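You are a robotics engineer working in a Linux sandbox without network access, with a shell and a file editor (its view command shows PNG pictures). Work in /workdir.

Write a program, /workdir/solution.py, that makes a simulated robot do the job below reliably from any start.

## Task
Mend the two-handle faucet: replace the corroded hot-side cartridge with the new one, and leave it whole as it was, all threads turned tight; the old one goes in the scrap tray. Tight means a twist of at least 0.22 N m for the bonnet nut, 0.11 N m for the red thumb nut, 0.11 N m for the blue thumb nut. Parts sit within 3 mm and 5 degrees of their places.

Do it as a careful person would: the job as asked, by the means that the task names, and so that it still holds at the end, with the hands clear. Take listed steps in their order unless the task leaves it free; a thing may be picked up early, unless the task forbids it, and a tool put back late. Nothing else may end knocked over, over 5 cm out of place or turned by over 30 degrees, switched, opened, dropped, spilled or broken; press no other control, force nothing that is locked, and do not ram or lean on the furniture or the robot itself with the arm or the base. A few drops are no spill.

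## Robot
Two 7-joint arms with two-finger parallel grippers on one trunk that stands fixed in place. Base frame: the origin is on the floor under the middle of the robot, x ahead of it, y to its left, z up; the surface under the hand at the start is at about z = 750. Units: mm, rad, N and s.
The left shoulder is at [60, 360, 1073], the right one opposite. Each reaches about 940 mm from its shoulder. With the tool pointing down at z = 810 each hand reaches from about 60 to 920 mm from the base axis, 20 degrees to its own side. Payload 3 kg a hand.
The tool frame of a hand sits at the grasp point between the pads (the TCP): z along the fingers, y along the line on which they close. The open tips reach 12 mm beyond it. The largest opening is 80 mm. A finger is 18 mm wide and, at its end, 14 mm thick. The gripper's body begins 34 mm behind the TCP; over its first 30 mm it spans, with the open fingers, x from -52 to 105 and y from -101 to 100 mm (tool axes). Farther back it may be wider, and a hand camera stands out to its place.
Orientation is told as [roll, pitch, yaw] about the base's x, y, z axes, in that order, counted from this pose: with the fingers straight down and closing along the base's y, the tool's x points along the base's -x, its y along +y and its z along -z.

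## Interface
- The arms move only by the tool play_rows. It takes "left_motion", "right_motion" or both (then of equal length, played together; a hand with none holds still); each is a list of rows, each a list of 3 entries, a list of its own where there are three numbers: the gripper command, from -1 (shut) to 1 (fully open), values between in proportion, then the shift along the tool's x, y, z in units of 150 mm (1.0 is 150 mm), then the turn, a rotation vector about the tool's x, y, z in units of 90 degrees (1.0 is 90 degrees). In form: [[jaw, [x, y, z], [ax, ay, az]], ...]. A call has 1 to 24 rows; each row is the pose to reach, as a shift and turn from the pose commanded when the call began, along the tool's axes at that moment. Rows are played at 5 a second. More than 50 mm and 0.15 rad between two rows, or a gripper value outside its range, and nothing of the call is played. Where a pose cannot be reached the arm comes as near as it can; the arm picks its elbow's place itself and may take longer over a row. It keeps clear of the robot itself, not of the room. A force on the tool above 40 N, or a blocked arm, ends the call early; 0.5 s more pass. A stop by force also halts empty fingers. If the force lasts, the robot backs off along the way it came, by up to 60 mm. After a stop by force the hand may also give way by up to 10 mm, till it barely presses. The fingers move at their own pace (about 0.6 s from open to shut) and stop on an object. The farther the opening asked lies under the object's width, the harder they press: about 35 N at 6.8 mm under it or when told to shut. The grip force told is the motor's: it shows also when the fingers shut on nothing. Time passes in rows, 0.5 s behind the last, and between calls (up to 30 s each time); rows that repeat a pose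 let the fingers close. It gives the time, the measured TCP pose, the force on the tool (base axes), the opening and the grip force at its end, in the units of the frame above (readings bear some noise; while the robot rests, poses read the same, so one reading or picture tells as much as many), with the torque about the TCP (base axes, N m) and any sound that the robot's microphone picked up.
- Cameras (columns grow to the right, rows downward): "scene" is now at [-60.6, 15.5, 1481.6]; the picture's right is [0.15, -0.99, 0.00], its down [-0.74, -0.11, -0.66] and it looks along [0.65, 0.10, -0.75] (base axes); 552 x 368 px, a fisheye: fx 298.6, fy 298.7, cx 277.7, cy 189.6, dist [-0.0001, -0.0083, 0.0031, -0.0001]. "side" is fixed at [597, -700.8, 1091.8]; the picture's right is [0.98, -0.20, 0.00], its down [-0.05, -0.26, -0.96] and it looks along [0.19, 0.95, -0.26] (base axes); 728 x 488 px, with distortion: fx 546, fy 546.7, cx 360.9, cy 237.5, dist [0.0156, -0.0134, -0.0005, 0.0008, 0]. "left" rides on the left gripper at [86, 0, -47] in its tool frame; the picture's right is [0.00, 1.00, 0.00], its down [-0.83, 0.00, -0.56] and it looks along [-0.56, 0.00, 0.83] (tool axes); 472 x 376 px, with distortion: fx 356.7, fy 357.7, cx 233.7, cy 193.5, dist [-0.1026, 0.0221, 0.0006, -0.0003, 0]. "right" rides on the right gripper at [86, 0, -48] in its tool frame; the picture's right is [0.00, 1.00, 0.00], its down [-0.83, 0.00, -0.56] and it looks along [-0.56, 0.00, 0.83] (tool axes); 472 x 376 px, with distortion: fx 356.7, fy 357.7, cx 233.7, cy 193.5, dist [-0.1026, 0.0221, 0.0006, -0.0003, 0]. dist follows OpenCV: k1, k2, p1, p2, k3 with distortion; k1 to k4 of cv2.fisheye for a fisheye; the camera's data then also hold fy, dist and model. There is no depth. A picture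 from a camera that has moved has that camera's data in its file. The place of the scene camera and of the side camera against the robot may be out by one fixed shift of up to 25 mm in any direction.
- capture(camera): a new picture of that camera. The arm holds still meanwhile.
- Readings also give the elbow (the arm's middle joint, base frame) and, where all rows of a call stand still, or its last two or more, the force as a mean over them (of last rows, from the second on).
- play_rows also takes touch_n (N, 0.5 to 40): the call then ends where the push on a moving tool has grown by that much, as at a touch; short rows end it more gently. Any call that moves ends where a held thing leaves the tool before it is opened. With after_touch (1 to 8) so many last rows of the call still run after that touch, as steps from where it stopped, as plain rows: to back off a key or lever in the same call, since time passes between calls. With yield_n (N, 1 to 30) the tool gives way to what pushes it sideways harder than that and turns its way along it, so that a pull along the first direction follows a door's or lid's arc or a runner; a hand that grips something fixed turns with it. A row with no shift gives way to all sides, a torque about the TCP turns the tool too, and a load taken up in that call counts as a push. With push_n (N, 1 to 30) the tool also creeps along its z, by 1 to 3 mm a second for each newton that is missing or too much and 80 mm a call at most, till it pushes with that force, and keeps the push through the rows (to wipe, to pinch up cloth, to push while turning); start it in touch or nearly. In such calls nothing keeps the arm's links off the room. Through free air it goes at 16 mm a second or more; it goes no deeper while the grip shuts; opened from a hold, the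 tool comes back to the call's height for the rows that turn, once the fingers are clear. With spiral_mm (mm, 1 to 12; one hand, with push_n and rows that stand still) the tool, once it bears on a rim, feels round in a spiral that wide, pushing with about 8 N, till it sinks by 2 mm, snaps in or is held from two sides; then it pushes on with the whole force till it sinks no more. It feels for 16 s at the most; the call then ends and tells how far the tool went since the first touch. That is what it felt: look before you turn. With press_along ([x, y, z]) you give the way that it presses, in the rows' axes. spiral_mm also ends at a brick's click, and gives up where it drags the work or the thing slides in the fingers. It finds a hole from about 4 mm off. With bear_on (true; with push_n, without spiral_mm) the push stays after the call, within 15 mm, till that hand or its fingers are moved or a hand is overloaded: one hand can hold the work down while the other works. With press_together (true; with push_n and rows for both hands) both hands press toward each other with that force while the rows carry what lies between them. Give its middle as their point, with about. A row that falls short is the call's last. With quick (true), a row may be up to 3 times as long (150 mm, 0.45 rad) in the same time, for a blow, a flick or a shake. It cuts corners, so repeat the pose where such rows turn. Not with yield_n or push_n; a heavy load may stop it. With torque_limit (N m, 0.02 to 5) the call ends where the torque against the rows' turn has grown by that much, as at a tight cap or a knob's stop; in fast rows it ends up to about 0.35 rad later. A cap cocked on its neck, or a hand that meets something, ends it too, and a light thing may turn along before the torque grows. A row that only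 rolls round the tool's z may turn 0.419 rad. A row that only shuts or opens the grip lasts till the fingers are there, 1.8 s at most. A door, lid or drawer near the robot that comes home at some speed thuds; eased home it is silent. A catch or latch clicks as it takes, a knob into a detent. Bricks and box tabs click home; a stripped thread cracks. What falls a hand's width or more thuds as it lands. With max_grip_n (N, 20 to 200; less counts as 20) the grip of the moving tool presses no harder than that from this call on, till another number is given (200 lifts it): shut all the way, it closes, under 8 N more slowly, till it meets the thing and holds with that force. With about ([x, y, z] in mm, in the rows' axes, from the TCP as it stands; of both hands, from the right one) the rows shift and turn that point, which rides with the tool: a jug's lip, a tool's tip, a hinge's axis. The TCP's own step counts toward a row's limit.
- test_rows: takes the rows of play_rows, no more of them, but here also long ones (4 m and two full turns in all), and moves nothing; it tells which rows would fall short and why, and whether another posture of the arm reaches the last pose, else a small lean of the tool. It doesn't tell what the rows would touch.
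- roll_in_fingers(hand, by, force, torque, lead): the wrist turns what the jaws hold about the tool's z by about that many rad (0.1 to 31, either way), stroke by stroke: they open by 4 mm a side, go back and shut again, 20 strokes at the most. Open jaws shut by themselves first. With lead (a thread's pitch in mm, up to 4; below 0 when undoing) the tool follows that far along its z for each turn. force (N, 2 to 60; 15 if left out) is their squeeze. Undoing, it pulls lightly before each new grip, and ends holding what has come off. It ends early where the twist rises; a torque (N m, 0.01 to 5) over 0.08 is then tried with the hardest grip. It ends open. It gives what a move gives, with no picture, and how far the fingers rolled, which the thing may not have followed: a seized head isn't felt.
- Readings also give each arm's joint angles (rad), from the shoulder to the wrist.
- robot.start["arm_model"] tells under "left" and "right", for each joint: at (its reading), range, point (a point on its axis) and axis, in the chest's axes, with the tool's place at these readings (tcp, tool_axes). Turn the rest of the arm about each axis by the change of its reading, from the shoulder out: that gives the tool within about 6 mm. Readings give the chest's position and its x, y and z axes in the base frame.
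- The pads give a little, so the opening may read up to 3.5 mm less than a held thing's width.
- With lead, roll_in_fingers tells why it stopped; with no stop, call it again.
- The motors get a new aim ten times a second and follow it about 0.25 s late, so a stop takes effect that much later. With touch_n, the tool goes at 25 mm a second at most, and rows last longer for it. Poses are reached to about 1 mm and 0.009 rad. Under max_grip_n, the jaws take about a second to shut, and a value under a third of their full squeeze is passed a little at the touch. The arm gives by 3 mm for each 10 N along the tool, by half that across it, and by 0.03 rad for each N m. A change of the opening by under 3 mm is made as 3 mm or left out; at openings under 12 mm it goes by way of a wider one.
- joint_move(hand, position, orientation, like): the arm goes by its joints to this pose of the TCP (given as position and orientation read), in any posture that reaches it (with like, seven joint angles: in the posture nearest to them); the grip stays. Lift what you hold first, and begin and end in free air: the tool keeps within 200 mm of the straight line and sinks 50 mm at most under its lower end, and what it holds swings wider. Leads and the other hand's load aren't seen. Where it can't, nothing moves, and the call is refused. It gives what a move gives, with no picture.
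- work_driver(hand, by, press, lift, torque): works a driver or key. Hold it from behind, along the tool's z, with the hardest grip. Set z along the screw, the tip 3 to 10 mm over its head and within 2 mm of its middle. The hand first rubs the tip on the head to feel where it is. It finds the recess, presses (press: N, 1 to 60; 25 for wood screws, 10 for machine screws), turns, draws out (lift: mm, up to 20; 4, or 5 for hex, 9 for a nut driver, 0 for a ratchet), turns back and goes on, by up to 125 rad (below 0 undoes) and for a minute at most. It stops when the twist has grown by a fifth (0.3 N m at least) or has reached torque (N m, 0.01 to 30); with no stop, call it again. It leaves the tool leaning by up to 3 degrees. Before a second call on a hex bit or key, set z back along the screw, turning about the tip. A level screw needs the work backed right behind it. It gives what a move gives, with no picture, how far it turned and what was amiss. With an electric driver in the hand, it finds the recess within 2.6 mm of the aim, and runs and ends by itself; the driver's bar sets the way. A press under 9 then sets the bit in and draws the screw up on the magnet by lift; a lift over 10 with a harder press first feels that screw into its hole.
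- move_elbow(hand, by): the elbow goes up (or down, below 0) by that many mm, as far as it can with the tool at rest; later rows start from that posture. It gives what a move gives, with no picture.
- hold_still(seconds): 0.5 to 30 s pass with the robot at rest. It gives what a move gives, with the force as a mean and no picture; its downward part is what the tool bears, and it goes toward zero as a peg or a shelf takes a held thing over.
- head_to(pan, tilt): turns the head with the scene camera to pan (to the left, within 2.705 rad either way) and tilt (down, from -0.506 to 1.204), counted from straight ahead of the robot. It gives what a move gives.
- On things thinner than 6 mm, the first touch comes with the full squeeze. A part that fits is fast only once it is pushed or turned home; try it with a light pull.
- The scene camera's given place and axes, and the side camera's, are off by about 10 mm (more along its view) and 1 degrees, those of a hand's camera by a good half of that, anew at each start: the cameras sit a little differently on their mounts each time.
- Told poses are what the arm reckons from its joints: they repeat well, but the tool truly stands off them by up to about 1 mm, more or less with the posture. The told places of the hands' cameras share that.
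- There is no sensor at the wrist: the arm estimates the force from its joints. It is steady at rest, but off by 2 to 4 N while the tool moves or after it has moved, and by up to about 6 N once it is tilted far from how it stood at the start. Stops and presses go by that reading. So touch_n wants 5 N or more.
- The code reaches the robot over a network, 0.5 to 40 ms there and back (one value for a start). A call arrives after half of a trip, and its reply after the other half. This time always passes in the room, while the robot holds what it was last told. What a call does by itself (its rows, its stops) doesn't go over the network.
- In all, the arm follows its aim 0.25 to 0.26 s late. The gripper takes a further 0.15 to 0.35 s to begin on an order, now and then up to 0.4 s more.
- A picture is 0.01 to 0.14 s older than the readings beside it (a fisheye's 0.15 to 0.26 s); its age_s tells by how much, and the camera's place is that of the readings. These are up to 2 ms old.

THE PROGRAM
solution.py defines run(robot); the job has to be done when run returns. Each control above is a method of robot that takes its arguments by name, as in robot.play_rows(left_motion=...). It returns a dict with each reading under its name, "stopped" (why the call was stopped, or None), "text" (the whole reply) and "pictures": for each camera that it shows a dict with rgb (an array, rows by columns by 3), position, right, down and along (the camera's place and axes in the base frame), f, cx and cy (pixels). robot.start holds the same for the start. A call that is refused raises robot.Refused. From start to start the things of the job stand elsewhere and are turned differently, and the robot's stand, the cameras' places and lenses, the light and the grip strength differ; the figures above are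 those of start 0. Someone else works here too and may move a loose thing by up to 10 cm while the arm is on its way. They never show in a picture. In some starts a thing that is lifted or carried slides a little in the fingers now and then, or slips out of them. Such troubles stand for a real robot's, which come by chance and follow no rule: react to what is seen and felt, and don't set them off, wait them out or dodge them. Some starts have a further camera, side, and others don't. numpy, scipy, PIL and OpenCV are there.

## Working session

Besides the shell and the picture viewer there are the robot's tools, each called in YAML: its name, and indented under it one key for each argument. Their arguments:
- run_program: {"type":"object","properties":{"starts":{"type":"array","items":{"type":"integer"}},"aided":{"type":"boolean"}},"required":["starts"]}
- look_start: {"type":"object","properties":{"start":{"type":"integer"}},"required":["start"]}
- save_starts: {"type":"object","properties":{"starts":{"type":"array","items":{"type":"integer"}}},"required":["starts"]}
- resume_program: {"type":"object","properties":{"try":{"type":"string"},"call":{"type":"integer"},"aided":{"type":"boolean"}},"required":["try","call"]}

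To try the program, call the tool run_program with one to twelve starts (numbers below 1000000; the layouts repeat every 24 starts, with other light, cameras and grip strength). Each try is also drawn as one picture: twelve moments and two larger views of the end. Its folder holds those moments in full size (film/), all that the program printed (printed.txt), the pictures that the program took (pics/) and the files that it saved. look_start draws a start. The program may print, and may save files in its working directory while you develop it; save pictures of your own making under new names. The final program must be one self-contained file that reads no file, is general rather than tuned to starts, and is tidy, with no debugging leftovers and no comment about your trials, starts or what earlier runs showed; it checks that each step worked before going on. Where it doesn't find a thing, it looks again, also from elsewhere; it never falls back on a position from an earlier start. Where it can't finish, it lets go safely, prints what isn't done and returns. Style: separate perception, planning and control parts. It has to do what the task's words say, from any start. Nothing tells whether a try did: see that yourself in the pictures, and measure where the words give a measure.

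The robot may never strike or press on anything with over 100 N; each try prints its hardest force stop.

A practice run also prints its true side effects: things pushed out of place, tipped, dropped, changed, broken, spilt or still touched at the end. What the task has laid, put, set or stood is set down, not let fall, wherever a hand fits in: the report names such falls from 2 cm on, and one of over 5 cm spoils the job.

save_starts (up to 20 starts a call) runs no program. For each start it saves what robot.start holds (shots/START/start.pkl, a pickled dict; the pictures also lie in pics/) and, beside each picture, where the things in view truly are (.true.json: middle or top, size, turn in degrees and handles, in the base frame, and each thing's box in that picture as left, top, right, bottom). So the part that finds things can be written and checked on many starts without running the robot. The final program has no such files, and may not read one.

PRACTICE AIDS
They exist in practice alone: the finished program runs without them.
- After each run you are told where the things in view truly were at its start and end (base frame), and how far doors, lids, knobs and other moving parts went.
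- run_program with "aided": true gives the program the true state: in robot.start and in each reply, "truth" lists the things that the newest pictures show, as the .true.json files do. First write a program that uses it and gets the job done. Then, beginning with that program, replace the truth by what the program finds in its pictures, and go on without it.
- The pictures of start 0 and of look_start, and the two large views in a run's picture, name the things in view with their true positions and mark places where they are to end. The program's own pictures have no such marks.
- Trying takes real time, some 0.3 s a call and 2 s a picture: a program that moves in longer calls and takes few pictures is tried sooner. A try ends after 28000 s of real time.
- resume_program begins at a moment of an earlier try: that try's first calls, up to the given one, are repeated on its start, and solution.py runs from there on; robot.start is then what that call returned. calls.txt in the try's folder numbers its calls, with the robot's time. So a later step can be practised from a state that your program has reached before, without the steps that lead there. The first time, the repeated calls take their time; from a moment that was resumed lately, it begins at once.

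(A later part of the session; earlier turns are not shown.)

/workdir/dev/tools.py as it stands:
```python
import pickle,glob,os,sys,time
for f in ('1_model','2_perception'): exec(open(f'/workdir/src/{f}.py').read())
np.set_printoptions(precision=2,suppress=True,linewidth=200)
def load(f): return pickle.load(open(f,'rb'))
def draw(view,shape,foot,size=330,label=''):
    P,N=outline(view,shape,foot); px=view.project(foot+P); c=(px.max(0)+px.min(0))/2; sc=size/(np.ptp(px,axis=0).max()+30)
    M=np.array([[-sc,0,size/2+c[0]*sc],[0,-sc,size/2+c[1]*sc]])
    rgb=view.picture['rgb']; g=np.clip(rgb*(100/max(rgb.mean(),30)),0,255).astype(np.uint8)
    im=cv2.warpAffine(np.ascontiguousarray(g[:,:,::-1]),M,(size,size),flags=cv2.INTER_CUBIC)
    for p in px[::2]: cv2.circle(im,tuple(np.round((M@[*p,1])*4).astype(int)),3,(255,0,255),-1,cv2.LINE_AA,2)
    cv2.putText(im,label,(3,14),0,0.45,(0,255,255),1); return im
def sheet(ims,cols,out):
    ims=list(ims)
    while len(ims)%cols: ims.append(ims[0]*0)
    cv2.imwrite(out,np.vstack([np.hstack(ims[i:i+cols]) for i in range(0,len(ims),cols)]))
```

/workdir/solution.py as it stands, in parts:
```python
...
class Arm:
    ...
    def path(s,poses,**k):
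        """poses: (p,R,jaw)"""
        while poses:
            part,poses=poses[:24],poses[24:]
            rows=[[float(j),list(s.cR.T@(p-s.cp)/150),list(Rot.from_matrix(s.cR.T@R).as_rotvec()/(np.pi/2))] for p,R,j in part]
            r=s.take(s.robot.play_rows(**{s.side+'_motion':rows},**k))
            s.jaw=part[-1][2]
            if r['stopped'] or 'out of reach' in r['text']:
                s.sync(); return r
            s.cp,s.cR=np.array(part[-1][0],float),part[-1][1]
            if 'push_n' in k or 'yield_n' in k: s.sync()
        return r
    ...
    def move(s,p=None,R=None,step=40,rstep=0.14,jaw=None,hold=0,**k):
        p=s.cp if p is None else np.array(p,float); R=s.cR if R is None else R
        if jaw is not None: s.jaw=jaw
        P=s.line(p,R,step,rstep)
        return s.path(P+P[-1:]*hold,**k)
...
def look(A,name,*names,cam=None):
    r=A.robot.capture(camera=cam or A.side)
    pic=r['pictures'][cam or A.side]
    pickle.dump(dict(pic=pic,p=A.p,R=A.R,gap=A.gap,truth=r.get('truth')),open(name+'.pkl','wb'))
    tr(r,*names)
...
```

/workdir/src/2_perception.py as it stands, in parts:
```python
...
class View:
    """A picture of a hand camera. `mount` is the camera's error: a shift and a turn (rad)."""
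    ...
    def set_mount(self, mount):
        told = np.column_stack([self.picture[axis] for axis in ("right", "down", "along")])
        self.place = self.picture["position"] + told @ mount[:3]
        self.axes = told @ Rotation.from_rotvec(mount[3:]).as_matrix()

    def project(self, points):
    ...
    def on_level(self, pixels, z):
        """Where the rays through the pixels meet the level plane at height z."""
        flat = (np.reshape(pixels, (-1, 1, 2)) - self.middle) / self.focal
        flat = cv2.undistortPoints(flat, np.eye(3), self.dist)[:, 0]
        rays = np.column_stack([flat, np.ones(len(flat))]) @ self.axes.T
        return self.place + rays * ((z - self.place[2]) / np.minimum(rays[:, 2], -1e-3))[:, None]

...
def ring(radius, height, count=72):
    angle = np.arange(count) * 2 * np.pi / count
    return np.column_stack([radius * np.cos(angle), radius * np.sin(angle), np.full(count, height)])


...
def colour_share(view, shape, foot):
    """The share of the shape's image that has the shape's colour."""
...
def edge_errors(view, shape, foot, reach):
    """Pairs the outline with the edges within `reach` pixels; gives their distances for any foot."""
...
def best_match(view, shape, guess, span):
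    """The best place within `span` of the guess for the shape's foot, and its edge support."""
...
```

View /tmp/m.png

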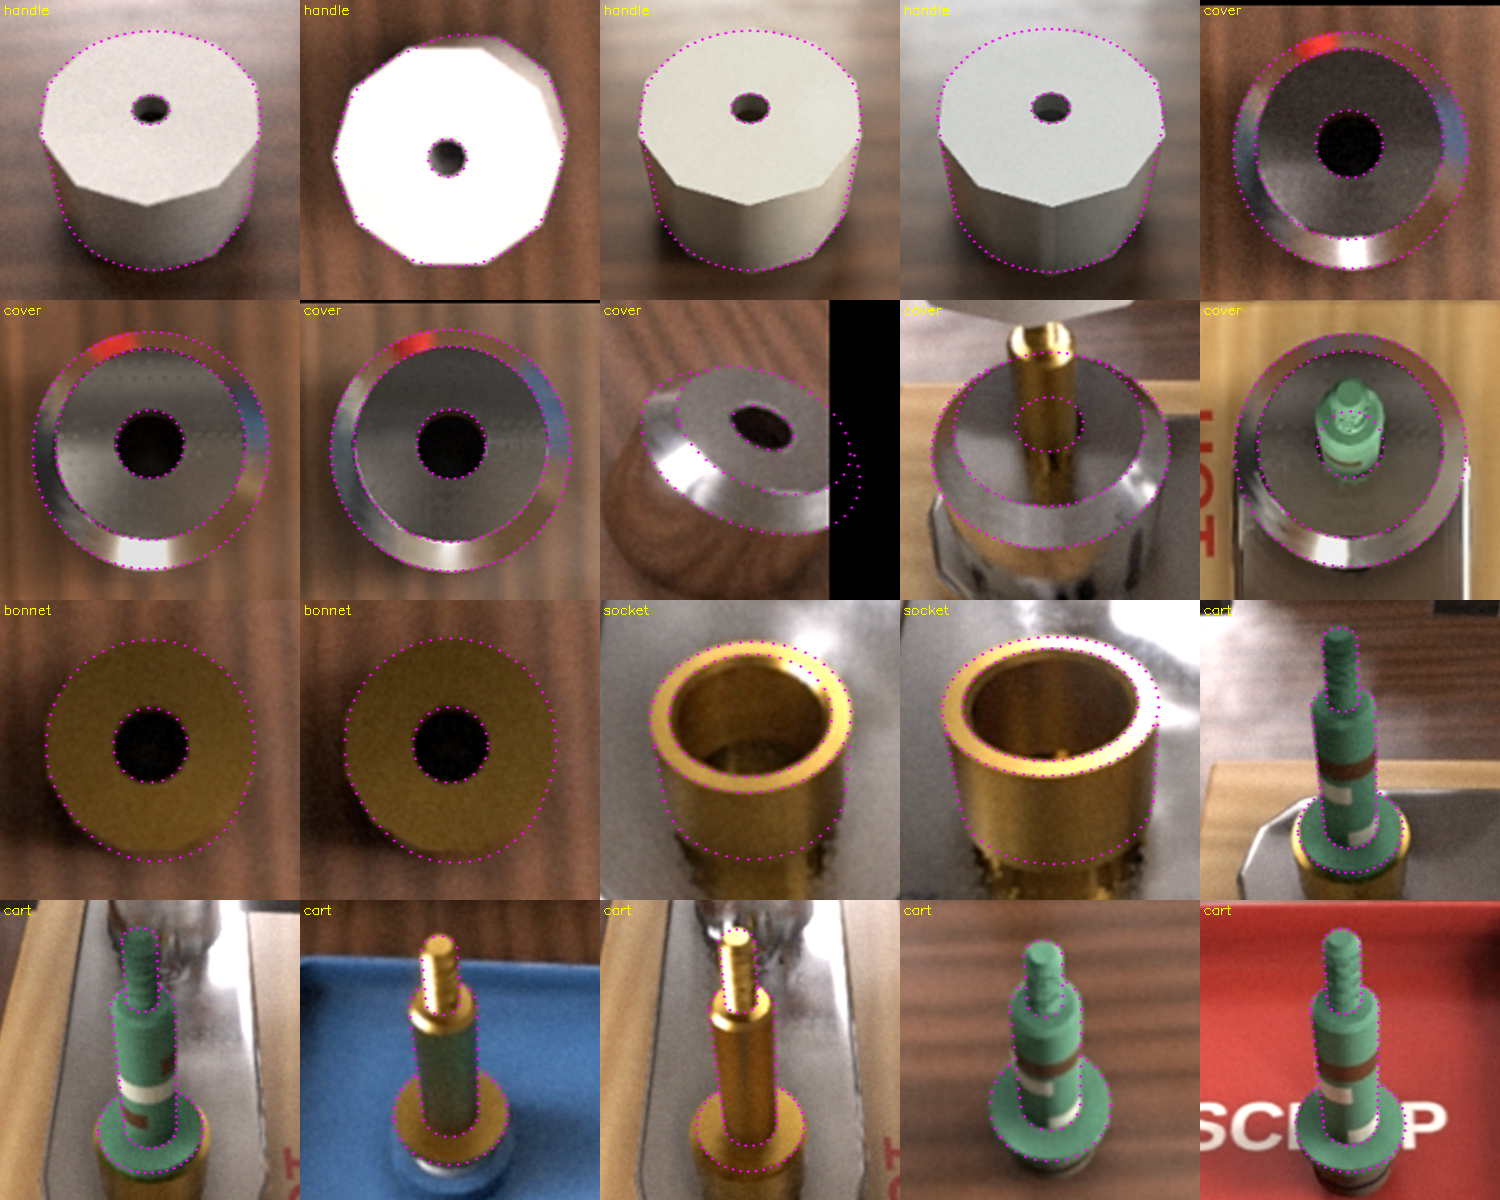

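```bash
cd /workdir; cat > src/1_model.py <<'EOF'
"""Replaces the hot-side cartridge of a two-handle faucet.

Lengths are in mm and angles in degrees, in the robot's base frame, unless a name says otherwise.
"""
from dataclasses import dataclass, replace

import cv2
import numpy as np
from scipy.optimize import least_squares
from scipy.spatial.transform import Rotation

UP = np.array([0.0, 0.0, 1.0])


class Trouble(Exception):
    """A step has not worked."""


class Dropped(Trouble):
    """The part has left the fingers."""


# ======================================================================================
# The faucet and its parts
# ======================================================================================

ROUGH_TABLE_HEIGHT = 750.0
FAUCET_HEIGHT = 133.0
HANDLES_APART = 204.0
STEM_SHOULDER, STEM_TIP = 110.0, 123.5      # over the table, with the cartridge fitted
SOCKET_RIM = 68.5


@dataclass(frozen=True)
class Shape:
    """An upright round thing: convex pieces from the top down, each made of (radius, height)."""
    pieces: tuple
    colour: str = ""

    @property
    def height(self):
        return max(z for piece in self.pieces for _, z in piece)

    @property
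    def radius(self):
        return max(r for piece in self.pieces for r, _ in piece)


@dataclass(frozen=True)
class Part:
    name: str
    shape: Shape            # standing by itself
    fitted: Shape           # as the topmost part on the faucet
    level: float            # of its foot over the table, when fitted
    grip: float             # where the fingers take it, over its foot
    width: float            # between the pads
    tilt: float = 0.0       # of the hand, so that the palm clears the stem
    pitch: float = 0.0
    turns: float = 0.0

    @property
    def opening(self):
        return self.width + 15


@dataclass(frozen=True)
class Vessel:
    name: str
    colour: str
    side: float
    floor: float
    rim: float


def stem(level, hidden):
    """The stem's pieces for a part whose foot is at `level` and which hides `hidden` mm of it."""
    shoulder, tip = STEM_SHOULDER - level, STEM_TIP - level
    thread = ((2.9, max(hidden, shoulder)), (2.9, tip))
    shank = ((5.9, hidden), (5.9, shoulder - 1.4), (4.5, shoulder))
    return (thread, shank) if hidden < shoulder else (thread,)


def circle(radius, height):
    return ((radius, height),)


def cylinder(radius, low, high):
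    return ((radius, low), (radius, high))


def thumb_nut(colour):
    shape = Shape((cylinder(10.7, 0.0, 14.3) + circle(8.05, 17.0),), colour)
    return Part(f"{colour} thumb nut", shape, shape, 116.0, 14.0, 21.1, pitch=1.0, turns=3.0)


def cartridge(name, colour):
    shape = Shape(stem(52.0, 19.4) + (cylinder(12.0, 18.5, 19.4),), colour)
    return Part(name, shape, shape, 52.0, 48.0, 11.3)


RED_NUT, BLUE_NUT = thumb_nut("red"), thumb_nut("blue")
OLD_CARTRIDGE, NEW_CARTRIDGE = cartridge("old cartridge", "green"), cartridge("new cartridge", "brass")
HANDLE = Part("handle",
              Shape((circle(3.7, 26.5), cylinder(21.6, 0.0, 26.5)), "white"),
              Shape(stem(89.0, 26.5) + (cylinder(21.6, 0.0, 26.5),), "white"),
              89.0, 21.0, 42.8)
COVER = Part("trim cover",
             Shape((circle(6.7, 33.3), circle(18.9, 33.3), circle(24.4, 27.5))),
             Shape(stem(52.0, 33.3) + (circle(18.9, 33.3), circle(24.4, 27.5))),
             52.0, 22.0, 48.5, tilt=40.0)
BONNET = Part("bonnet nut",
              Shape((circle(6.2, 18.0), cylinder(17.5, 0.0, 18.0)), "brass"),
              Shape(stem(58.0, 18.0) + (cylinder(17.5, 0.0, 18.0),), "brass"),
              58.0, 13.5, 35.0, tilt=40.0, pitch=1.5, turns=3.0)
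SOCKET_SHAPE = Shape((circle(11.1, 16.5), circle(13.7, 16.5), cylinder(13.7, 0.0, 16.5)), "brass")
SOCKET = Part("socket", SOCKET_SHAPE, SOCKET_SHAPE, 52.0, 0.0, 0.0)
DISH = Vessel("spares dish", "blue", 100.0, 4.0, 14.0)
TRAY = Vessel("scrap tray", "red", 130.0, 4.0, 22.0)
EOF
cat >> src/2_perception.py <<'EOF'


def blobs(view, colour):
    """The convex outlines of the patches that have this colour, the largest first."""
    mask = cv2.morphologyEx(view.mask(colour).astype(np.uint8), cv2.MORPH_OPEN, np.ones((3, 3)))
    contours = cv2.findContours(mask, cv2.RETR_EXTERNAL, cv2.CHAIN_APPROX_SIMPLE)[0]
    hulls = sorted(map(cv2.convexHull, contours), key=cv2.contourArea, reverse=True)
    return [hull[:, 0].astype(np.float32) for hull in hulls if cv2.contourArea(hull) > 30]


def spot_thumb_nut(view, nut, table):
    """The foot of a thumb nut that sits on a handle anywhere in the view, or None."""
    found = []
    for hull in blobs(view, nut.shape.colour):
        centre = view.on_level(cv2.minEnclosingCircle(hull)[0], table + nut.level + 8)[0]
        area = cv2.contourArea(hull) * (np.linalg.norm(centre - view.place) / view.focal[0]) ** 2
        if 120 < area < 1000:
            foot, support = best_match(view, nut.shape, centre - 8 * UP, 8)
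            under = foot - (nut.level - HANDLE.level) * UP
            if support > 0.3 and colour_share(view, HANDLE.shape, under) > 0.4:
                found.append((support, foot))
    return max(found, key=lambda match: match[0])[1] if found else None


def spot_vessel(view, vessel, table):
    """The middle of the vessel's floor (or None), and whether all of the vessel is in view."""
    for hull in blobs(view, vessel.colour):
        rim = view.on_level(hull, table + vessel.rim)[:, :2].astype(np.float32)
        middle, sides, _ = cv2.minAreaRect(rim)
        if min(sides) > 0.4 * vessel.side and 0.7 * vessel.side < max(sides) < 1.4 * vessel.side:
            whole = min(sides) > 0.9 * vessel.side and max(sides) < 1.25 * vessel.side
            return np.append(middle, table + vessel.floor), whole
    return None, False


class Calibration:
    """Finds the error of a hand camera's mount, and an upright thing's foot, from several views."""
    MOUNT_SPREAD = np.array([6.0, 6.0, 6.0, 0.01, 0.01, 0.01])

    def __init__(self, shape, foot):
        self.shape, self.foot, self.mount = shape, foot, np.zeros(6)
        self.sightings = []

    def add(self, view):
        """Looks for the thing in a further view, and takes the view in if it is there."""
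        foot, support = best_match(view, self.shape, self.foot, 30 if len(self.sightings) < 3 else 10)
        if support < 0.3:
            return False
        middle = self.shape.height / 2 * UP
        self.sightings.append((view, view.project(foot + middle)))
        self._solve(lambda foot: [2 * (view.project(foot + middle) - pixel) for view, pixel in self.sightings])
        return True

    def finish(self, foot_height):
        """Fits the outline in all views, the foot's height being known. Gives the misfit in pixels."""
        rise = foot_height - self.foot[2]
        self.foot = self.foot + rise * UP
        told = self.sightings[0][0].axes
        self.mount = self.mount + np.append(rise * UP @ told, np.zeros(3))
        for reach in (4, 3, 2):
            for view, _ in self.sightings:
                view.set_mount(self.mount)
            errors = [edge_errors(view, self.shape, self.foot, reach) for view, _ in self.sightings]
            self._solve(lambda foot: [0.5 * error(foot) for error in errors])
        return max(np.median(np.abs(error(self.foot))) for error in errors)

    def _solve(self, errors):
        def residuals(x):
            for view, _ in self.sightings:
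                view.set_mount(x[:6])
            return np.concatenate([x[:6] / self.MOUNT_SPREAD, *errors(np.append(x[6:], self.foot[2]))])

        x = least_squares(residuals, np.append(self.mount, self.foot[:2]), loss="soft_l1",
                          x_scale=np.append(self.MOUNT_SPREAD, (5.0, 5.0))).x
        residuals(x)
        self.mount, self.foot = x[:6], np.append(x[6:], self.foot[2])
EOF
cat > src/3_planning.py <<'EOF'


# ======================================================================================
# Planning
# ======================================================================================

def heading(yaw):
    return np.array([np.cos(np.radians(yaw)), np.sin(np.radians(yaw)), 0.0])


def bearing(vector):
    return float(np.degrees(np.arctan2(vector[1], vector[0])))


def at_height(point, z):
    return np.array([point[0], point[1], z])


@dataclass(frozen=True)
class Pose:
    """The hand holds, or is about to hold, a part whose axis runs through `point`.

    The hand leans by `tilt` toward `yaw`, its camera on the upper side. The yaw is not wrapped, as
    the wrist cannot go round. `lead` is how far toward `yaw` the part sits off the pads' middle.
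    """
    point: np.ndarray
    yaw: float
    tilt: float = 0.0
    lead: float = 0.0

    @property
    def axes(self):
        lean = Rotation.from_euler("yz", [self.tilt, self.yaw], degrees=True)
        return lean.as_matrix() @ np.diag([-1.0, 1.0, -1.0])

    @property
    def tcp(self):
        return self.point - self.lead * heading(self.yaw) - self.tilt / 10 * self.axes[:, 2]

    def moved(self, shift):
        return replace(self, point=self.point + shift)

    def at(self, z):
        return replace(self, point=at_height(self.point, z))

    def toward(self, other, share):
        return Pose(*(mine + (theirs - mine) * share for mine, theirs in
                      zip(vars(self).values(), vars(other).values())))


def path(start, goal, step):
    """Poses from start to goal, spaced as the rows of a call may be."""
    distance = np.linalg.norm(goal.point - start.point)
    angle = np.hypot(goal.yaw - start.yaw, goal.tilt - start.tilt)
    only_rolls = start.tilt == goal.tilt == 0 and distance < 1.5
    count = int(max(1, np.ceil(distance / step), np.ceil(angle / (23.0 if only_rolls else 8.0))))
    return [start.toward(goal, (k + 1) / count) for k in range(count)]


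def viewpoint(target, yaw, tilt, z):
    """The pose at height z from which the camera has the target ahead of the fingers."""
    pose = Pose(at_height(target, z), yaw, tilt)
    camera = pose.tcp + pose.axes @ (86.0, 0.0, -47.0)
    ray = pose.axes @ (-0.62, 0.0, 0.78)
    seen = camera + ray * (target[2] - camera[2]) / ray[2]
    shift = (target - seen) @ heading(yaw)
    return pose.moved((shift if tilt else min(shift, 0.0)) * heading(yaw))


def hand_points(opening):
    """Points on the fingers, the palm, the wrist and the camera, in the tool's frame."""
    fingers = [(x, side * (opening / 2 + y), z) for x in (-9, 9) for side in (-1, 1)
               for y, z in ((0, 12), (14, 12), (0, -10), (20, -10), (26, -34))]
    palm = [(side * x, y, z) for side in (-1, 1) for y in np.linspace(-101, 101, 15)
            for x, z in ((20, -34), (26, -50), (33, -66), (33, -100))]
    wrist = [(x, y, z) for x, y, _ in ring(48.0, 0.0, 12) for z in (-110, -140, -170)]
    camera = [(x, y, z) for x in (45, 65, 85, 108) for y in (-24, 0, 24) for z in (-28, -70)]
    return np.array(fingers + palm + wrist + camera)


class Bench:
    """What stands where, and where there is room for the hand."""
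    ROOM = 8.0

    def __init__(self):
        self.table = ROUGH_TABLE_HEIGHT
        self.hot = None             # the hot side's axis
        self.left = None            # the direction from the cold side to the hot side
        self.places = {}            # the foot of each loose part, the floor of each vessel

    @property
    def front(self):
        return np.cross(UP, self.left)

    @property
    def cold(self):
        return self.hot - HANDLES_APART * self.left

    def seat(self, part):
        return at_height(self.cold if part is BLUE_NUT else self.hot, self.table + part.level)

    def travel_height(self, part=None):
        """The hand's height at which it, and the part that it holds, pass over everything."""
        return self.table + FAUCET_HEIGHT + 12 + (part.grip if part else 12)

    def obstacles(self, without):
        """Rounded boxes along the faucet: (middle, half length, half depth, rounding, height)."""
        middle = (self.hot + self.cold) / 2
        boxes = [(middle, 150, 55, 0, 52), (middle + 65 * self.front, 0, 75, 22, FAUCET_HEIGHT),
                 (self.cold, 0, 0, 25, FAUCET_HEIGHT), (self.hot, 0, 0, 25, FAUCET_HEIGHT)]
        for thing, place in self.places.items():
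            if thing in without:
                continue
            if isinstance(thing, Vessel):
                boxes.append((place, 0, 0, 0.7 * thing.side, thing.rim))
            else:
                boxes.append((place, 0, 0, thing.shape.radius, place[2] - self.table + thing.shape.height))
        return boxes

    def clearance(self, points, without=()):
        least = np.inf
        for middle, length, depth, rounding, height in self.obstacles(without):
            apart = np.abs((points - middle) @ np.column_stack([self.left, self.front]))
            aside = np.linalg.norm(np.maximum(apart - (length, depth), 0), axis=1) - rounding
            least = min(least, np.maximum(aside, points[:, 2] - self.table - height).min())
        return least

    def room_for_hand(self, part, foot, yaw):
        pose = Pose(foot + part.grip * UP, yaw, part.tilt)
        return self.clearance(pose.tcp + hand_points(part.opening) @ pose.axes.T, without=(part,))

    def grasp_yaw(self, part, foot, liked, low, high):
        """The yaw nearest to the liked one at which the hand has room around the part."""
        yaws = [yaw for yaw in liked + 15 * np.arange(-12, 13) if low <= yaw <= high]
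        return max(yaws, key=lambda yaw: (min(self.room_for_hand(part, foot, yaw), self.ROOM), -abs(yaw - liked)))

    def free_spot(self, part, yaw, lefts):
        """A place on the table in front of the faucet with room for the part and for the hand."""
        def room(foot):
            around = self.clearance(foot + ring(part.shape.radius, 1.0, 12), without=(part,))
            return min(around - 25, self.room_for_hand(part, foot, yaw), 2 * self.ROOM)

        return max((at_height(self.hot + left * self.left + front * self.front, self.table)
                    for left in lefts for front in (150, 170, 130)), key=room)
EOF
cat > src/4_control.py <<'EOF'


# ======================================================================================
# Control
# ======================================================================================

LIGHT_GRIP, FIRM_GRIP = 20.0, 30.0
TOUCH = 6.0


class Arm:
    """One arm with its gripper and its camera."""

    def __init__(self, robot, side):
        self.robot, self.side = robot, side
        self.shoulder = np.array([60.0, 360.0 if side == "left" else -360.0, 1073.0])
        self.mount = np.zeros(6)
        self.calibrated = False
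        self.held = None
        self.jaw = 1.0
        self.bias = np.zeros(3)
        self.pose = Pose(np.zeros(3), 0.0)
        self._read(robot.start)
        self._take_up_reading()

    def _read(self, reply):
        self.tcp = np.array(reply[f"{self.side}_position"])
        turn = Rotation.from_euler("xyz", reply[f"{self.side}_orientation"])
        self.axes = turn.as_matrix() @ np.diag([-1.0, 1.0, -1.0])
        self.gap = reply[f"{self.side}_finger_gap"]

    def _take_up_reading(self):
        """Goes on from where the arm is, after it has not gone where it was told."""
        self.commanded = (self.tcp, self.axes)
        self.bias = np.zeros(3)
        turned = bearing(np.cross(self.axes[:, 1], UP)) - self.pose.yaw
        tilt = np.degrees(np.arcsin(self.axes[2, 0]))
        self.pose = replace(self.pose, yaw=self.pose.yaw + (turned + 180) % 360 - 180,
                            tilt=tilt if tilt > 1 else 0.0)
        self.pose = self.pose.moved(self.tcp - self.pose.tcp)

    @property
    def point(self):
        """Where the pose's point really is."""
        return self.pose.point + self.tcp - self.pose.tcp

    def facing(self, point):
        """The yaw from which the wrist can roll by about -190 and +115 degrees."""
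        return bearing(point - self.shoulder)

    def look(self):
        return View(self.robot.capture(camera=self.side)["pictures"][self.side], self.mount)

    def _play(self, poses, **options):
        """Plays the poses as rows. Gives False if a touch has ended them."""
        for first in range(0, len(poses), 24):
            some = poses[first:first + 24]
            tcp, axes = self.commanded
            rows = [[self.jaw, ((pose.tcp + self.bias - tcp) @ axes / 150).tolist(),
                     (Rotation.from_matrix(axes.T @ pose.axes).as_rotvec() / (np.pi / 2)).tolist()]
                    for pose in some]
            reply = self.robot.play_rows(**{f"{self.side}_motion": rows}, **options)
            self._read(reply)
            start, self.pose = self.pose, some[-1]
            self.commanded = (self.pose.tcp + self.bias, self.pose.axes)
            stopped = reply["stopped"] or ""
            if "touch_n" in options and "as much as was asked" in stopped:
                way = self.commanded[0] - tcp
                share = np.clip((self.tcp - tcp) @ way / (way @ way), 0, 1)
                self.commanded = (tcp + share * way, self.pose.axes)
                self.pose = self.pose.moved(self.commanded[0] - self.bias - self.pose.tcp)
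                return False
            if stopped or "out of reach" in reply["text"]:
                turned = bearing(np.cross(self.axes[:, 1], UP))
                self.pose = min([start, *some], key=lambda pose: np.linalg.norm(pose.tcp - self.tcp)
                                + abs((pose.yaw - turned + 180) % 360 - 180))
                self._take_up_reading()
                self._check_hold(after_stop=True)
                raise Trouble(stopped or f"the {self.side} arm cannot reach that far")
            self._check_hold()
        return True

    def _check_hold(self, after_stop=False):
        if self.held and after_stop:
            self._read(self.robot.hold_still(seconds=1.0))
        if self.held and self.gap < self.held.width - 4:
            part, self.held = self.held, None
            raise Dropped(f"the {part.name} has slipped out of the fingers")

    def go(self, pose, step=40.0):
        self._play(path(self.pose, pose, step))

    def feel(self, pose, force=TOUCH):
        """Goes slowly to the pose. Gives False if it meets something on the way."""
        return self._play(path(self.pose, pose, 20.0), touch_n=force)

    def travel(self, pose, height):
        """Goes up to the height, over, and down to the pose."""
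        self.bias = np.zeros(3)
        top = max(height, pose.point[2])
        if self.pose.point[2] < top - 2:
            self.go(self.pose.at(top))
        if self.pose.tilt == 0 and abs(pose.yaw - self.pose.yaw) > 40:
            self.go(replace(self.pose, yaw=pose.yaw))
        self.go(pose.at(top))
        if pose.point[2] < top:
            self.go(pose)

    def trim(self):
        """Makes up, in the following moves, for how far the hand stands beside its aim."""
        self.bias = np.clip(self.bias + at_height(self.pose.point - self.point, 0.0), -2.0, 2.0)

    def set_opening(self, width):
        """The fingers go to this opening during the next move."""
        self.held = None
        self.jaw = float(np.clip(width / 40 - 1, -1, 1))

    def open(self, width):
        self.set_opening(width)
        self._play([self.pose])

    def shut(self, force):
        self.jaw = -1.0
        self._play([self.pose], max_grip_n=force)

    def grip(self, part, force=LIGHT_GRIP):
        """Shuts the fingers. Gives whether they hold something as wide as the part."""
        self.shut(force)
        self.held = part if abs(self.gap - part.width) < 2.2 else None
        return self.held is not None

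    def pulls_free(self):
        """Whether the held part follows a light pull upward."""
        start = self.pose
        for _ in range(2):
            before = self.tcp[2]
            self.go(self.pose.moved(3.0 * UP))
            if self.tcp[2] - before < 1.6:
                self.go(start)
                return False
        return True

    def stroke(self, yaw, pitch):
        """Turns the held nut to this yaw. Gives False if the pads slip round it instead.

        The nuts have flats, so the opening swells and shrinks while the pads slip, and only then.
        """
        start = self.pose
        turn = yaw - start.yaw
        goal = replace(start.moved(pitch * turn / 360 * UP), yaw=yaw)
        gaps = []
        for angle in ((3, 11, 19, 27) if start.tilt else (4, 14, 24, 34, 44)):
            if angle < abs(turn):
                self.go(start.toward(goal, angle / abs(turn)))
                gaps.append(self.gap)
        follows = np.ptp(gaps) < 0.55
        self.go(goal if follows else goal.at(start.point[2]))
        return follows

    def spiral_in(self):
        """Presses the held part down and feels round for the hole."""
        reply = self.robot.play_rows(**{f"{self.side}_motion": [[self.jaw, [0, 0, 0], [0, 0, 0]]] * 3},
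                                     push_n=8, spiral_mm=4, press_along=(-UP @ self.axes).tolist())
        self._read(reply)
        self._take_up_reading()
        self._check_hold()
EOF
cat > src/5_job.py <<'EOF'


# ======================================================================================
# The job
# ======================================================================================

ATTEMPTS = 4
FOUND = 0.45        # the least edge support at which a shape counts as found


class Job:
    def __init__(self, robot):
        self.robot = robot
        self.left, self.right = Arm(robot, "left"), Arm(robot, "right")
        self.bench = Bench()
        self.yaws = {}      # the hand's yaw with which each part was last set down

    def steps(self):
        return [
            ("find the faucet", self.find_faucet),
            ("take off the red thumb nut", lambda: self.take_off(RED_NUT)),
            ("take off the handle", lambda: self.take_off(HANDLE)),
            ("take off the trim cover", lambda: self.take_off(COVER)),
            ("take off the bonnet nut", lambda: self.take_off(BONNET)),
            ("take out the old cartridge", lambda: self.take_off(OLD_CARTRIDGE)),
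            ("put the old cartridge in the scrap tray", self.scrap_old_cartridge),
            ("fit the new cartridge", lambda: self.put_on(NEW_CARTRIDGE, SOCKET)),
            ("fit and tighten the bonnet nut", lambda: self.put_on(BONNET, NEW_CARTRIDGE)),
            ("fit the trim cover", lambda: self.put_on(COVER, BONNET)),
            ("fit the handle", lambda: self.put_on(HANDLE, COVER)),
            ("fit and tighten the red thumb nut", lambda: self.put_on(RED_NUT, HANDLE)),
            ("check the height of the hot side", self.check_height),
            ("make sure that the blue thumb nut is tight", self.tighten_blue_nut),
        ]

    # ---- finding things ----

    def travel(self, arm, pose):
        arm.travel(pose, self.bench.travel_height(arm.held))

    def view_of(self, arm, target, yaw, tilt=0.0, higher=0.0):
        z = max(self.bench.travel_height(arm.held), target[2] + 65) + higher
        self.travel(arm, replace(viewpoint(target, yaw, tilt, z), lead=arm.pose.lead))
        return arm.look()

    def views_around(self, arm, place, tilt=0.0):
        """Wider views of the place and of what is around it."""
        yaw = arm.pose.yaw if tilt else arm.facing(place)
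        for forward, aside in ((0, 0), (-90, 0), (0, 100), (0, -100), (70, 0)):
            target = place + forward * heading(0) + aside * heading(90)
            try:
                yield self.view_of(arm, target, yaw, tilt, higher=70)
            except Dropped:
                raise
            except Trouble:
                yield arm.look()

    def calibrate(self, arm, shape, foot):
        """Views the thing from all round. Gives the calibration, yet to be finished."""
        calibration = Calibration(shape, foot)
        arm.set_opening(80)
        for yaw, higher, aside in ((10, 55, 40), (10, 55, -40), (100, 55, 0), (100, 4, 0),
                                   (-80, 4, 0), (-80, 55, 0), (-170, 20, 0)):
            yaw += arm.facing(foot)
            point = at_height(calibration.foot, self.bench.travel_height() + higher)
            self.travel(arm, Pose(point + aside * heading(yaw + 90), yaw))
            calibration.add(arm.look())
            arm.mount = calibration.mount
        if len(calibration.sightings) < 6:
            raise Trouble(f"the {arm.side} camera has lost sight of what it is calibrated on")
        return calibration

    def finish_calibration(self, arm, calibration, foot_height):
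        if calibration.finish(foot_height) > 1.2:
            raise Trouble(f"the views of the {arm.side} camera disagree")
        arm.mount, arm.calibrated = calibration.mount, True

    def first_views(self):
        for arm in (self.left, self.right):
            yield View(self.robot.start["pictures"][arm.side], arm.mount)
        for y in (200, 0, 400):
            self.travel(self.left, Pose(np.array([520.0, y, self.bench.table + 330]), 0.0))
            yield self.left.look()

    def find_faucet(self):
        arm, bench = self.left, self.bench
        sights = (spot_thumb_nut(view, RED_NUT, bench.table) for view in self.first_views())
        foot = next((foot for foot in sights if foot is not None), None)
        if foot is None:
            raise Trouble("the red thumb nut is nowhere to be seen")
        calibration = self.calibrate(arm, RED_NUT.shape, foot)
        bench.table = self.feel_top(calibration.foot) - FAUCET_HEIGHT
        self.finish_calibration(arm, calibration, bench.table + RED_NUT.level)
        bench.hot = calibration.foot
        bench.left = heading(90)
        for view in self.views_around(arm, bench.cold + 80 * bench.left):
            blue = spot_thumb_nut(view, BLUE_NUT, bench.table)
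            if blue is not None and abs(np.linalg.norm(bench.hot - blue) - HANDLES_APART) < 8:
                bench.left = heading(bearing(bench.hot - blue))
                break
        else:
            raise Trouble("the cold side is nowhere to be seen")
        bench.places[NEW_CARTRIDGE] = self.find_vessel(arm, DISH, bench.hot + 135 * bench.left)

    def feel_top(self, foot):
        """The height of the red thumb nut's top, felt with the shut fingers."""
        arm, top = self.left, self.bench.table + FAUCET_HEIGHT
        arm.set_opening(0)
        self.travel(arm, Pose(at_height(foot, top + 26), arm.pose.yaw))
        heights = []
        for _ in range(ATTEMPTS):
            if not arm.feel(arm.pose.at(top - 10)):
                heights.append(arm.tcp[2] - 12.3)
            arm.go(arm.pose.moved(6 * UP))
            if len(heights) > 1 and abs(heights[-1] - heights[-2]) < 0.7:
                return np.mean(heights[-2:])
        raise Trouble("the top of the red thumb nut cannot be felt")

    def find_vessel(self, arm, vessel, guess):
        guess = at_height(guess, self.bench.table)
        for view in self.views_around(arm, guess):
            place, whole = spot_vessel(view, vessel, self.bench.table)
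            if place is not None and not whole:
                view = self.view_of(arm, place, arm.pose.yaw, higher=70)
                place, whole = spot_vessel(view, vessel, self.bench.table)
            if whole:
                self.bench.places[vessel] = place
                return place
        raise Trouble(f"the {vessel.name} is nowhere to be seen")

    def find(self, arm, name, shape, guess, yaw, tilt):
        """The foot of the shape, from a view right over it."""
        for _ in range(ATTEMPTS):
            view = self.view_of(arm, guess + shape.height * UP, yaw, tilt)
            foot, support = best_match(view, shape, guess, 8)
            if support > FOUND:
                return foot
            for view in self.views_around(arm, guess, tilt):
                foot, support = best_match(view, shape, guess, 140)
                if support > FOUND:
                    break
            else:
                break
            guess = foot
        raise Trouble(f"the {name} is nowhere to be seen")

    def find_hot_side(self, top, yaw, tilt):
        """Finds the hot side's axis anew, by the part that is topmost on it."""
        self.bench.hot = self.find(self.left, top.name, top.fitted, self.bench.seat(top), yaw, tilt)
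        return self.bench.hot

    # ---- handling ----

    def work_yaw(self, part):
        """The yaw of the left hand for this part at the faucet."""
        along = bearing(self.bench.left)
        return along + {BONNET: 25, COVER: 0, OLD_CARTRIDGE: -180, NEW_CARTRIDGE: -180}.get(part, -90)

    def stroke_range(self, arm, part):
        if part.tilt:
            return self.work_yaw(part) - 30, self.work_yaw(part) + 30
        facing = arm.facing(self.bench.seat(part))
        return facing - 170, facing + 100

    def close_on(self, arm, part, foot, yaw, force=LIGHT_GRIP):
        """Goes down round the part and grips it. Gives whether the part is held."""
        goal = Pose(foot + part.grip * UP, yaw, part.tilt)
        above = foot[2] + part.shape.height + 16
        if np.linalg.norm((arm.pose.point - goal.point)[:2]) > 5 or abs(arm.pose.yaw - yaw) > 1:
            self.travel(arm, goal.at(max(above, arm.pose.point[2])))
        arm.go(goal.at(above), step=25)
        arm.trim()
        if not arm.feel(goal) and not arm.feel(goal, TOUCH + 2):
            if arm.point[2] > goal.point[2] + 2:
                return False
            arm.go(arm.pose.moved(0.7 * UP))
        if not arm.grip(part, force):
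            arm.open(part.opening)
            return False
        lead = arm.pose.lead + (foot - arm.point) @ heading(yaw)
        arm.pose = replace(arm.pose.moved(lead * heading(yaw)), lead=lead)
        self.hang = arm.point[2] - foot[2]
        return True

    def pick_up(self, arm, part):
        """Finds a part that stands loose, and lifts it."""
        bench = self.bench
        for _ in range(ATTEMPTS):
            arm.set_opening(part.opening)
            foot = bench.places[part]
            liked = self.yaws.get(part, self.work_yaw(part)) if arm is self.left else 0.0
            low, high = (30, 150) if part.tilt else arm.facing(foot) + np.array([-170, 100])
            yaw = bench.grasp_yaw(part, foot, liked, low, high)
            foot = bench.places[part] = self.find(arm, part.name, part.shape, foot, yaw, part.tilt)
            yaw = bench.grasp_yaw(part, foot, liked, low, high)
            self.travel(arm, Pose(foot + (part.shape.height + 38) * UP, yaw, part.tilt))
            foot, support = best_match(arm.look(), part.shape, foot, 6)
            if support > 0.8 * FOUND and self.close_on(arm, part, foot, yaw):
                arm.go(arm.pose.moved(20 * UP), step=10)
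                return
        raise Trouble(f"the {part.name} cannot be picked up")

    def set_down(self, arm, part, foot, yaw):
        """Lowers the held part until it stands, and lets go."""
        pose = Pose(foot + (self.hang + 14) * UP, yaw, part.tilt, arm.pose.lead)
        self.travel(arm, pose)
        low = pose.moved(-20 * UP)
        if arm.feel(low) or (arm.point[2] > low.point[2] + 8 and arm.feel(low, TOUCH + 2)):
            raise Trouble(f"there is nothing under the {part.name}")
        self.bench.places[part], self.yaws[part] = at_height(arm.point, foot[2]), yaw
        self.let_go(arm, part)

    def let_go(self, arm, part):
        arm.open(part.opening)
        arm.go(arm.pose.moved((part.shape.height - self.hang + 20) * UP), step=20)
        arm.pose = replace(arm.pose.moved(-arm.pose.lead * heading(arm.pose.yaw)), lead=0.0)

    def regrip(self, arm, part, yaw, force=LIGHT_GRIP):
        """Opens the fingers, swings back to this yaw and takes the nut again."""
        arm.open(part.opening - 3)
        arm.bias = np.zeros(3)
        arm.go(Pose(at_height(self.bench.seat(part), arm.pose.point[2]), yaw, part.tilt))
        if not arm.grip(part, force):
            raise Trouble(f"the {part.name} is not between the fingers")

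    def unscrew(self, arm, part):
        low, high = self.stroke_range(arm, part)
        turned = 0.0
        for _ in range(int((part.turns + 2) * 360 / (high - low))):
            start = arm.pose.yaw
            follows = arm.stroke(high, part.pitch)
            turned += (high - start) * follows
            if turned > (part.turns - 0.05) * 360 and arm.pulls_free():
                return
            self.regrip(arm, part, low, LIGHT_GRIP if follows else FIRM_GRIP)
        raise Trouble(f"the {part.name} does not come off")

    def screw_on(self, arm, part):
        low, high = self.stroke_range(arm, part)
        arm.go(arm.pose.moved(-0.7 * UP))
        turned = 0.0
        while turned < (part.turns + 1.5) * 360:
            start = arm.pose.yaw
            if arm.stroke(low, part.pitch):
                turned += start - low
            elif turned > (part.turns - 0.4) * 360:
                return self.tighten(arm, part)
            else:
                raise Trouble(f"the {part.name} jams on its thread")
            self.regrip(arm, part, high)
        raise Trouble(f"the {part.name} does not take on its thread")

    def tighten(self, arm, part):
        """Turns the nut on until a firm grip slips round it, which takes well over the twist asked."""
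        high = self.stroke_range(arm, part)[1]
        for _ in range(3 * ATTEMPTS):
            self.regrip(arm, part, high, FIRM_GRIP)
            if not arm.stroke(high - 60, 0.0):
                return
        raise Trouble(f"the {part.name} does not get tight")

    def insert(self, arm, part, below):
        """Lowers the held part over the stem, or into the socket, until it bears."""
        bench = self.bench
        yaw = self.stroke_range(arm, part)[1] if part is RED_NUT else self.work_yaw(part)
        axis = self.find_hot_side(below, yaw, part.tilt)
        pose = Pose(axis, yaw, part.tilt, arm.pose.lead)
        base = bench.table + self.hang
        seated = base + part.level + part.pitch * part.turns
        self.travel(arm, pose.at(arm.pose.point[2]))
        arm.go(pose.at(base + (SOCKET_RIM if below is SOCKET else STEM_TIP) + 6), step=20)
        arm.trim()
        if part.level < STEM_SHOULDER and below is not SOCKET and arm.feel(pose.at(base + STEM_SHOULDER + 3)):
            arm.trim()
        for attempt in range(ATTEMPTS):
            arm.feel(arm.pose.at(seated - 5), TOUCH + 2 * min(attempt, 1))
            if arm.point[2] < seated + 1.5:
                return
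            if attempt:
                arm.spiral_in()
        raise Trouble(f"the {part.name} does not go home")

    # ---- the steps ----

    def take_off(self, part):
        arm, bench = self.left, self.bench
        yaw = self.stroke_range(arm, part)[0] if part is RED_NUT else self.work_yaw(part)
        arm.set_opening(part.opening)
        for _ in range(ATTEMPTS):
            foot = self.find_hot_side(part, yaw, part.tilt)
            if self.close_on(arm, part, foot, yaw, FIRM_GRIP if part.pitch else LIGHT_GRIP):
                break
        else:
            raise Trouble(f"the {part.name} cannot be gripped")
        if part.pitch:
            self.unscrew(arm, part)
        elif not arm.pulls_free():
            raise Trouble(f"the {part.name} is stuck")
        arm.go(arm.pose.at(bench.travel_height(part)), step=12)
        yaw = bearing(bench.left) if part.tilt else self.work_yaw(part)
        lefts = range(-240, -330, -20) if part is OLD_CARTRIDGE else range(60, 300, 20)
        self.set_down(arm, part, bench.free_spot(part, yaw, lefts), yaw)

    def scrap_old_cartridge(self):
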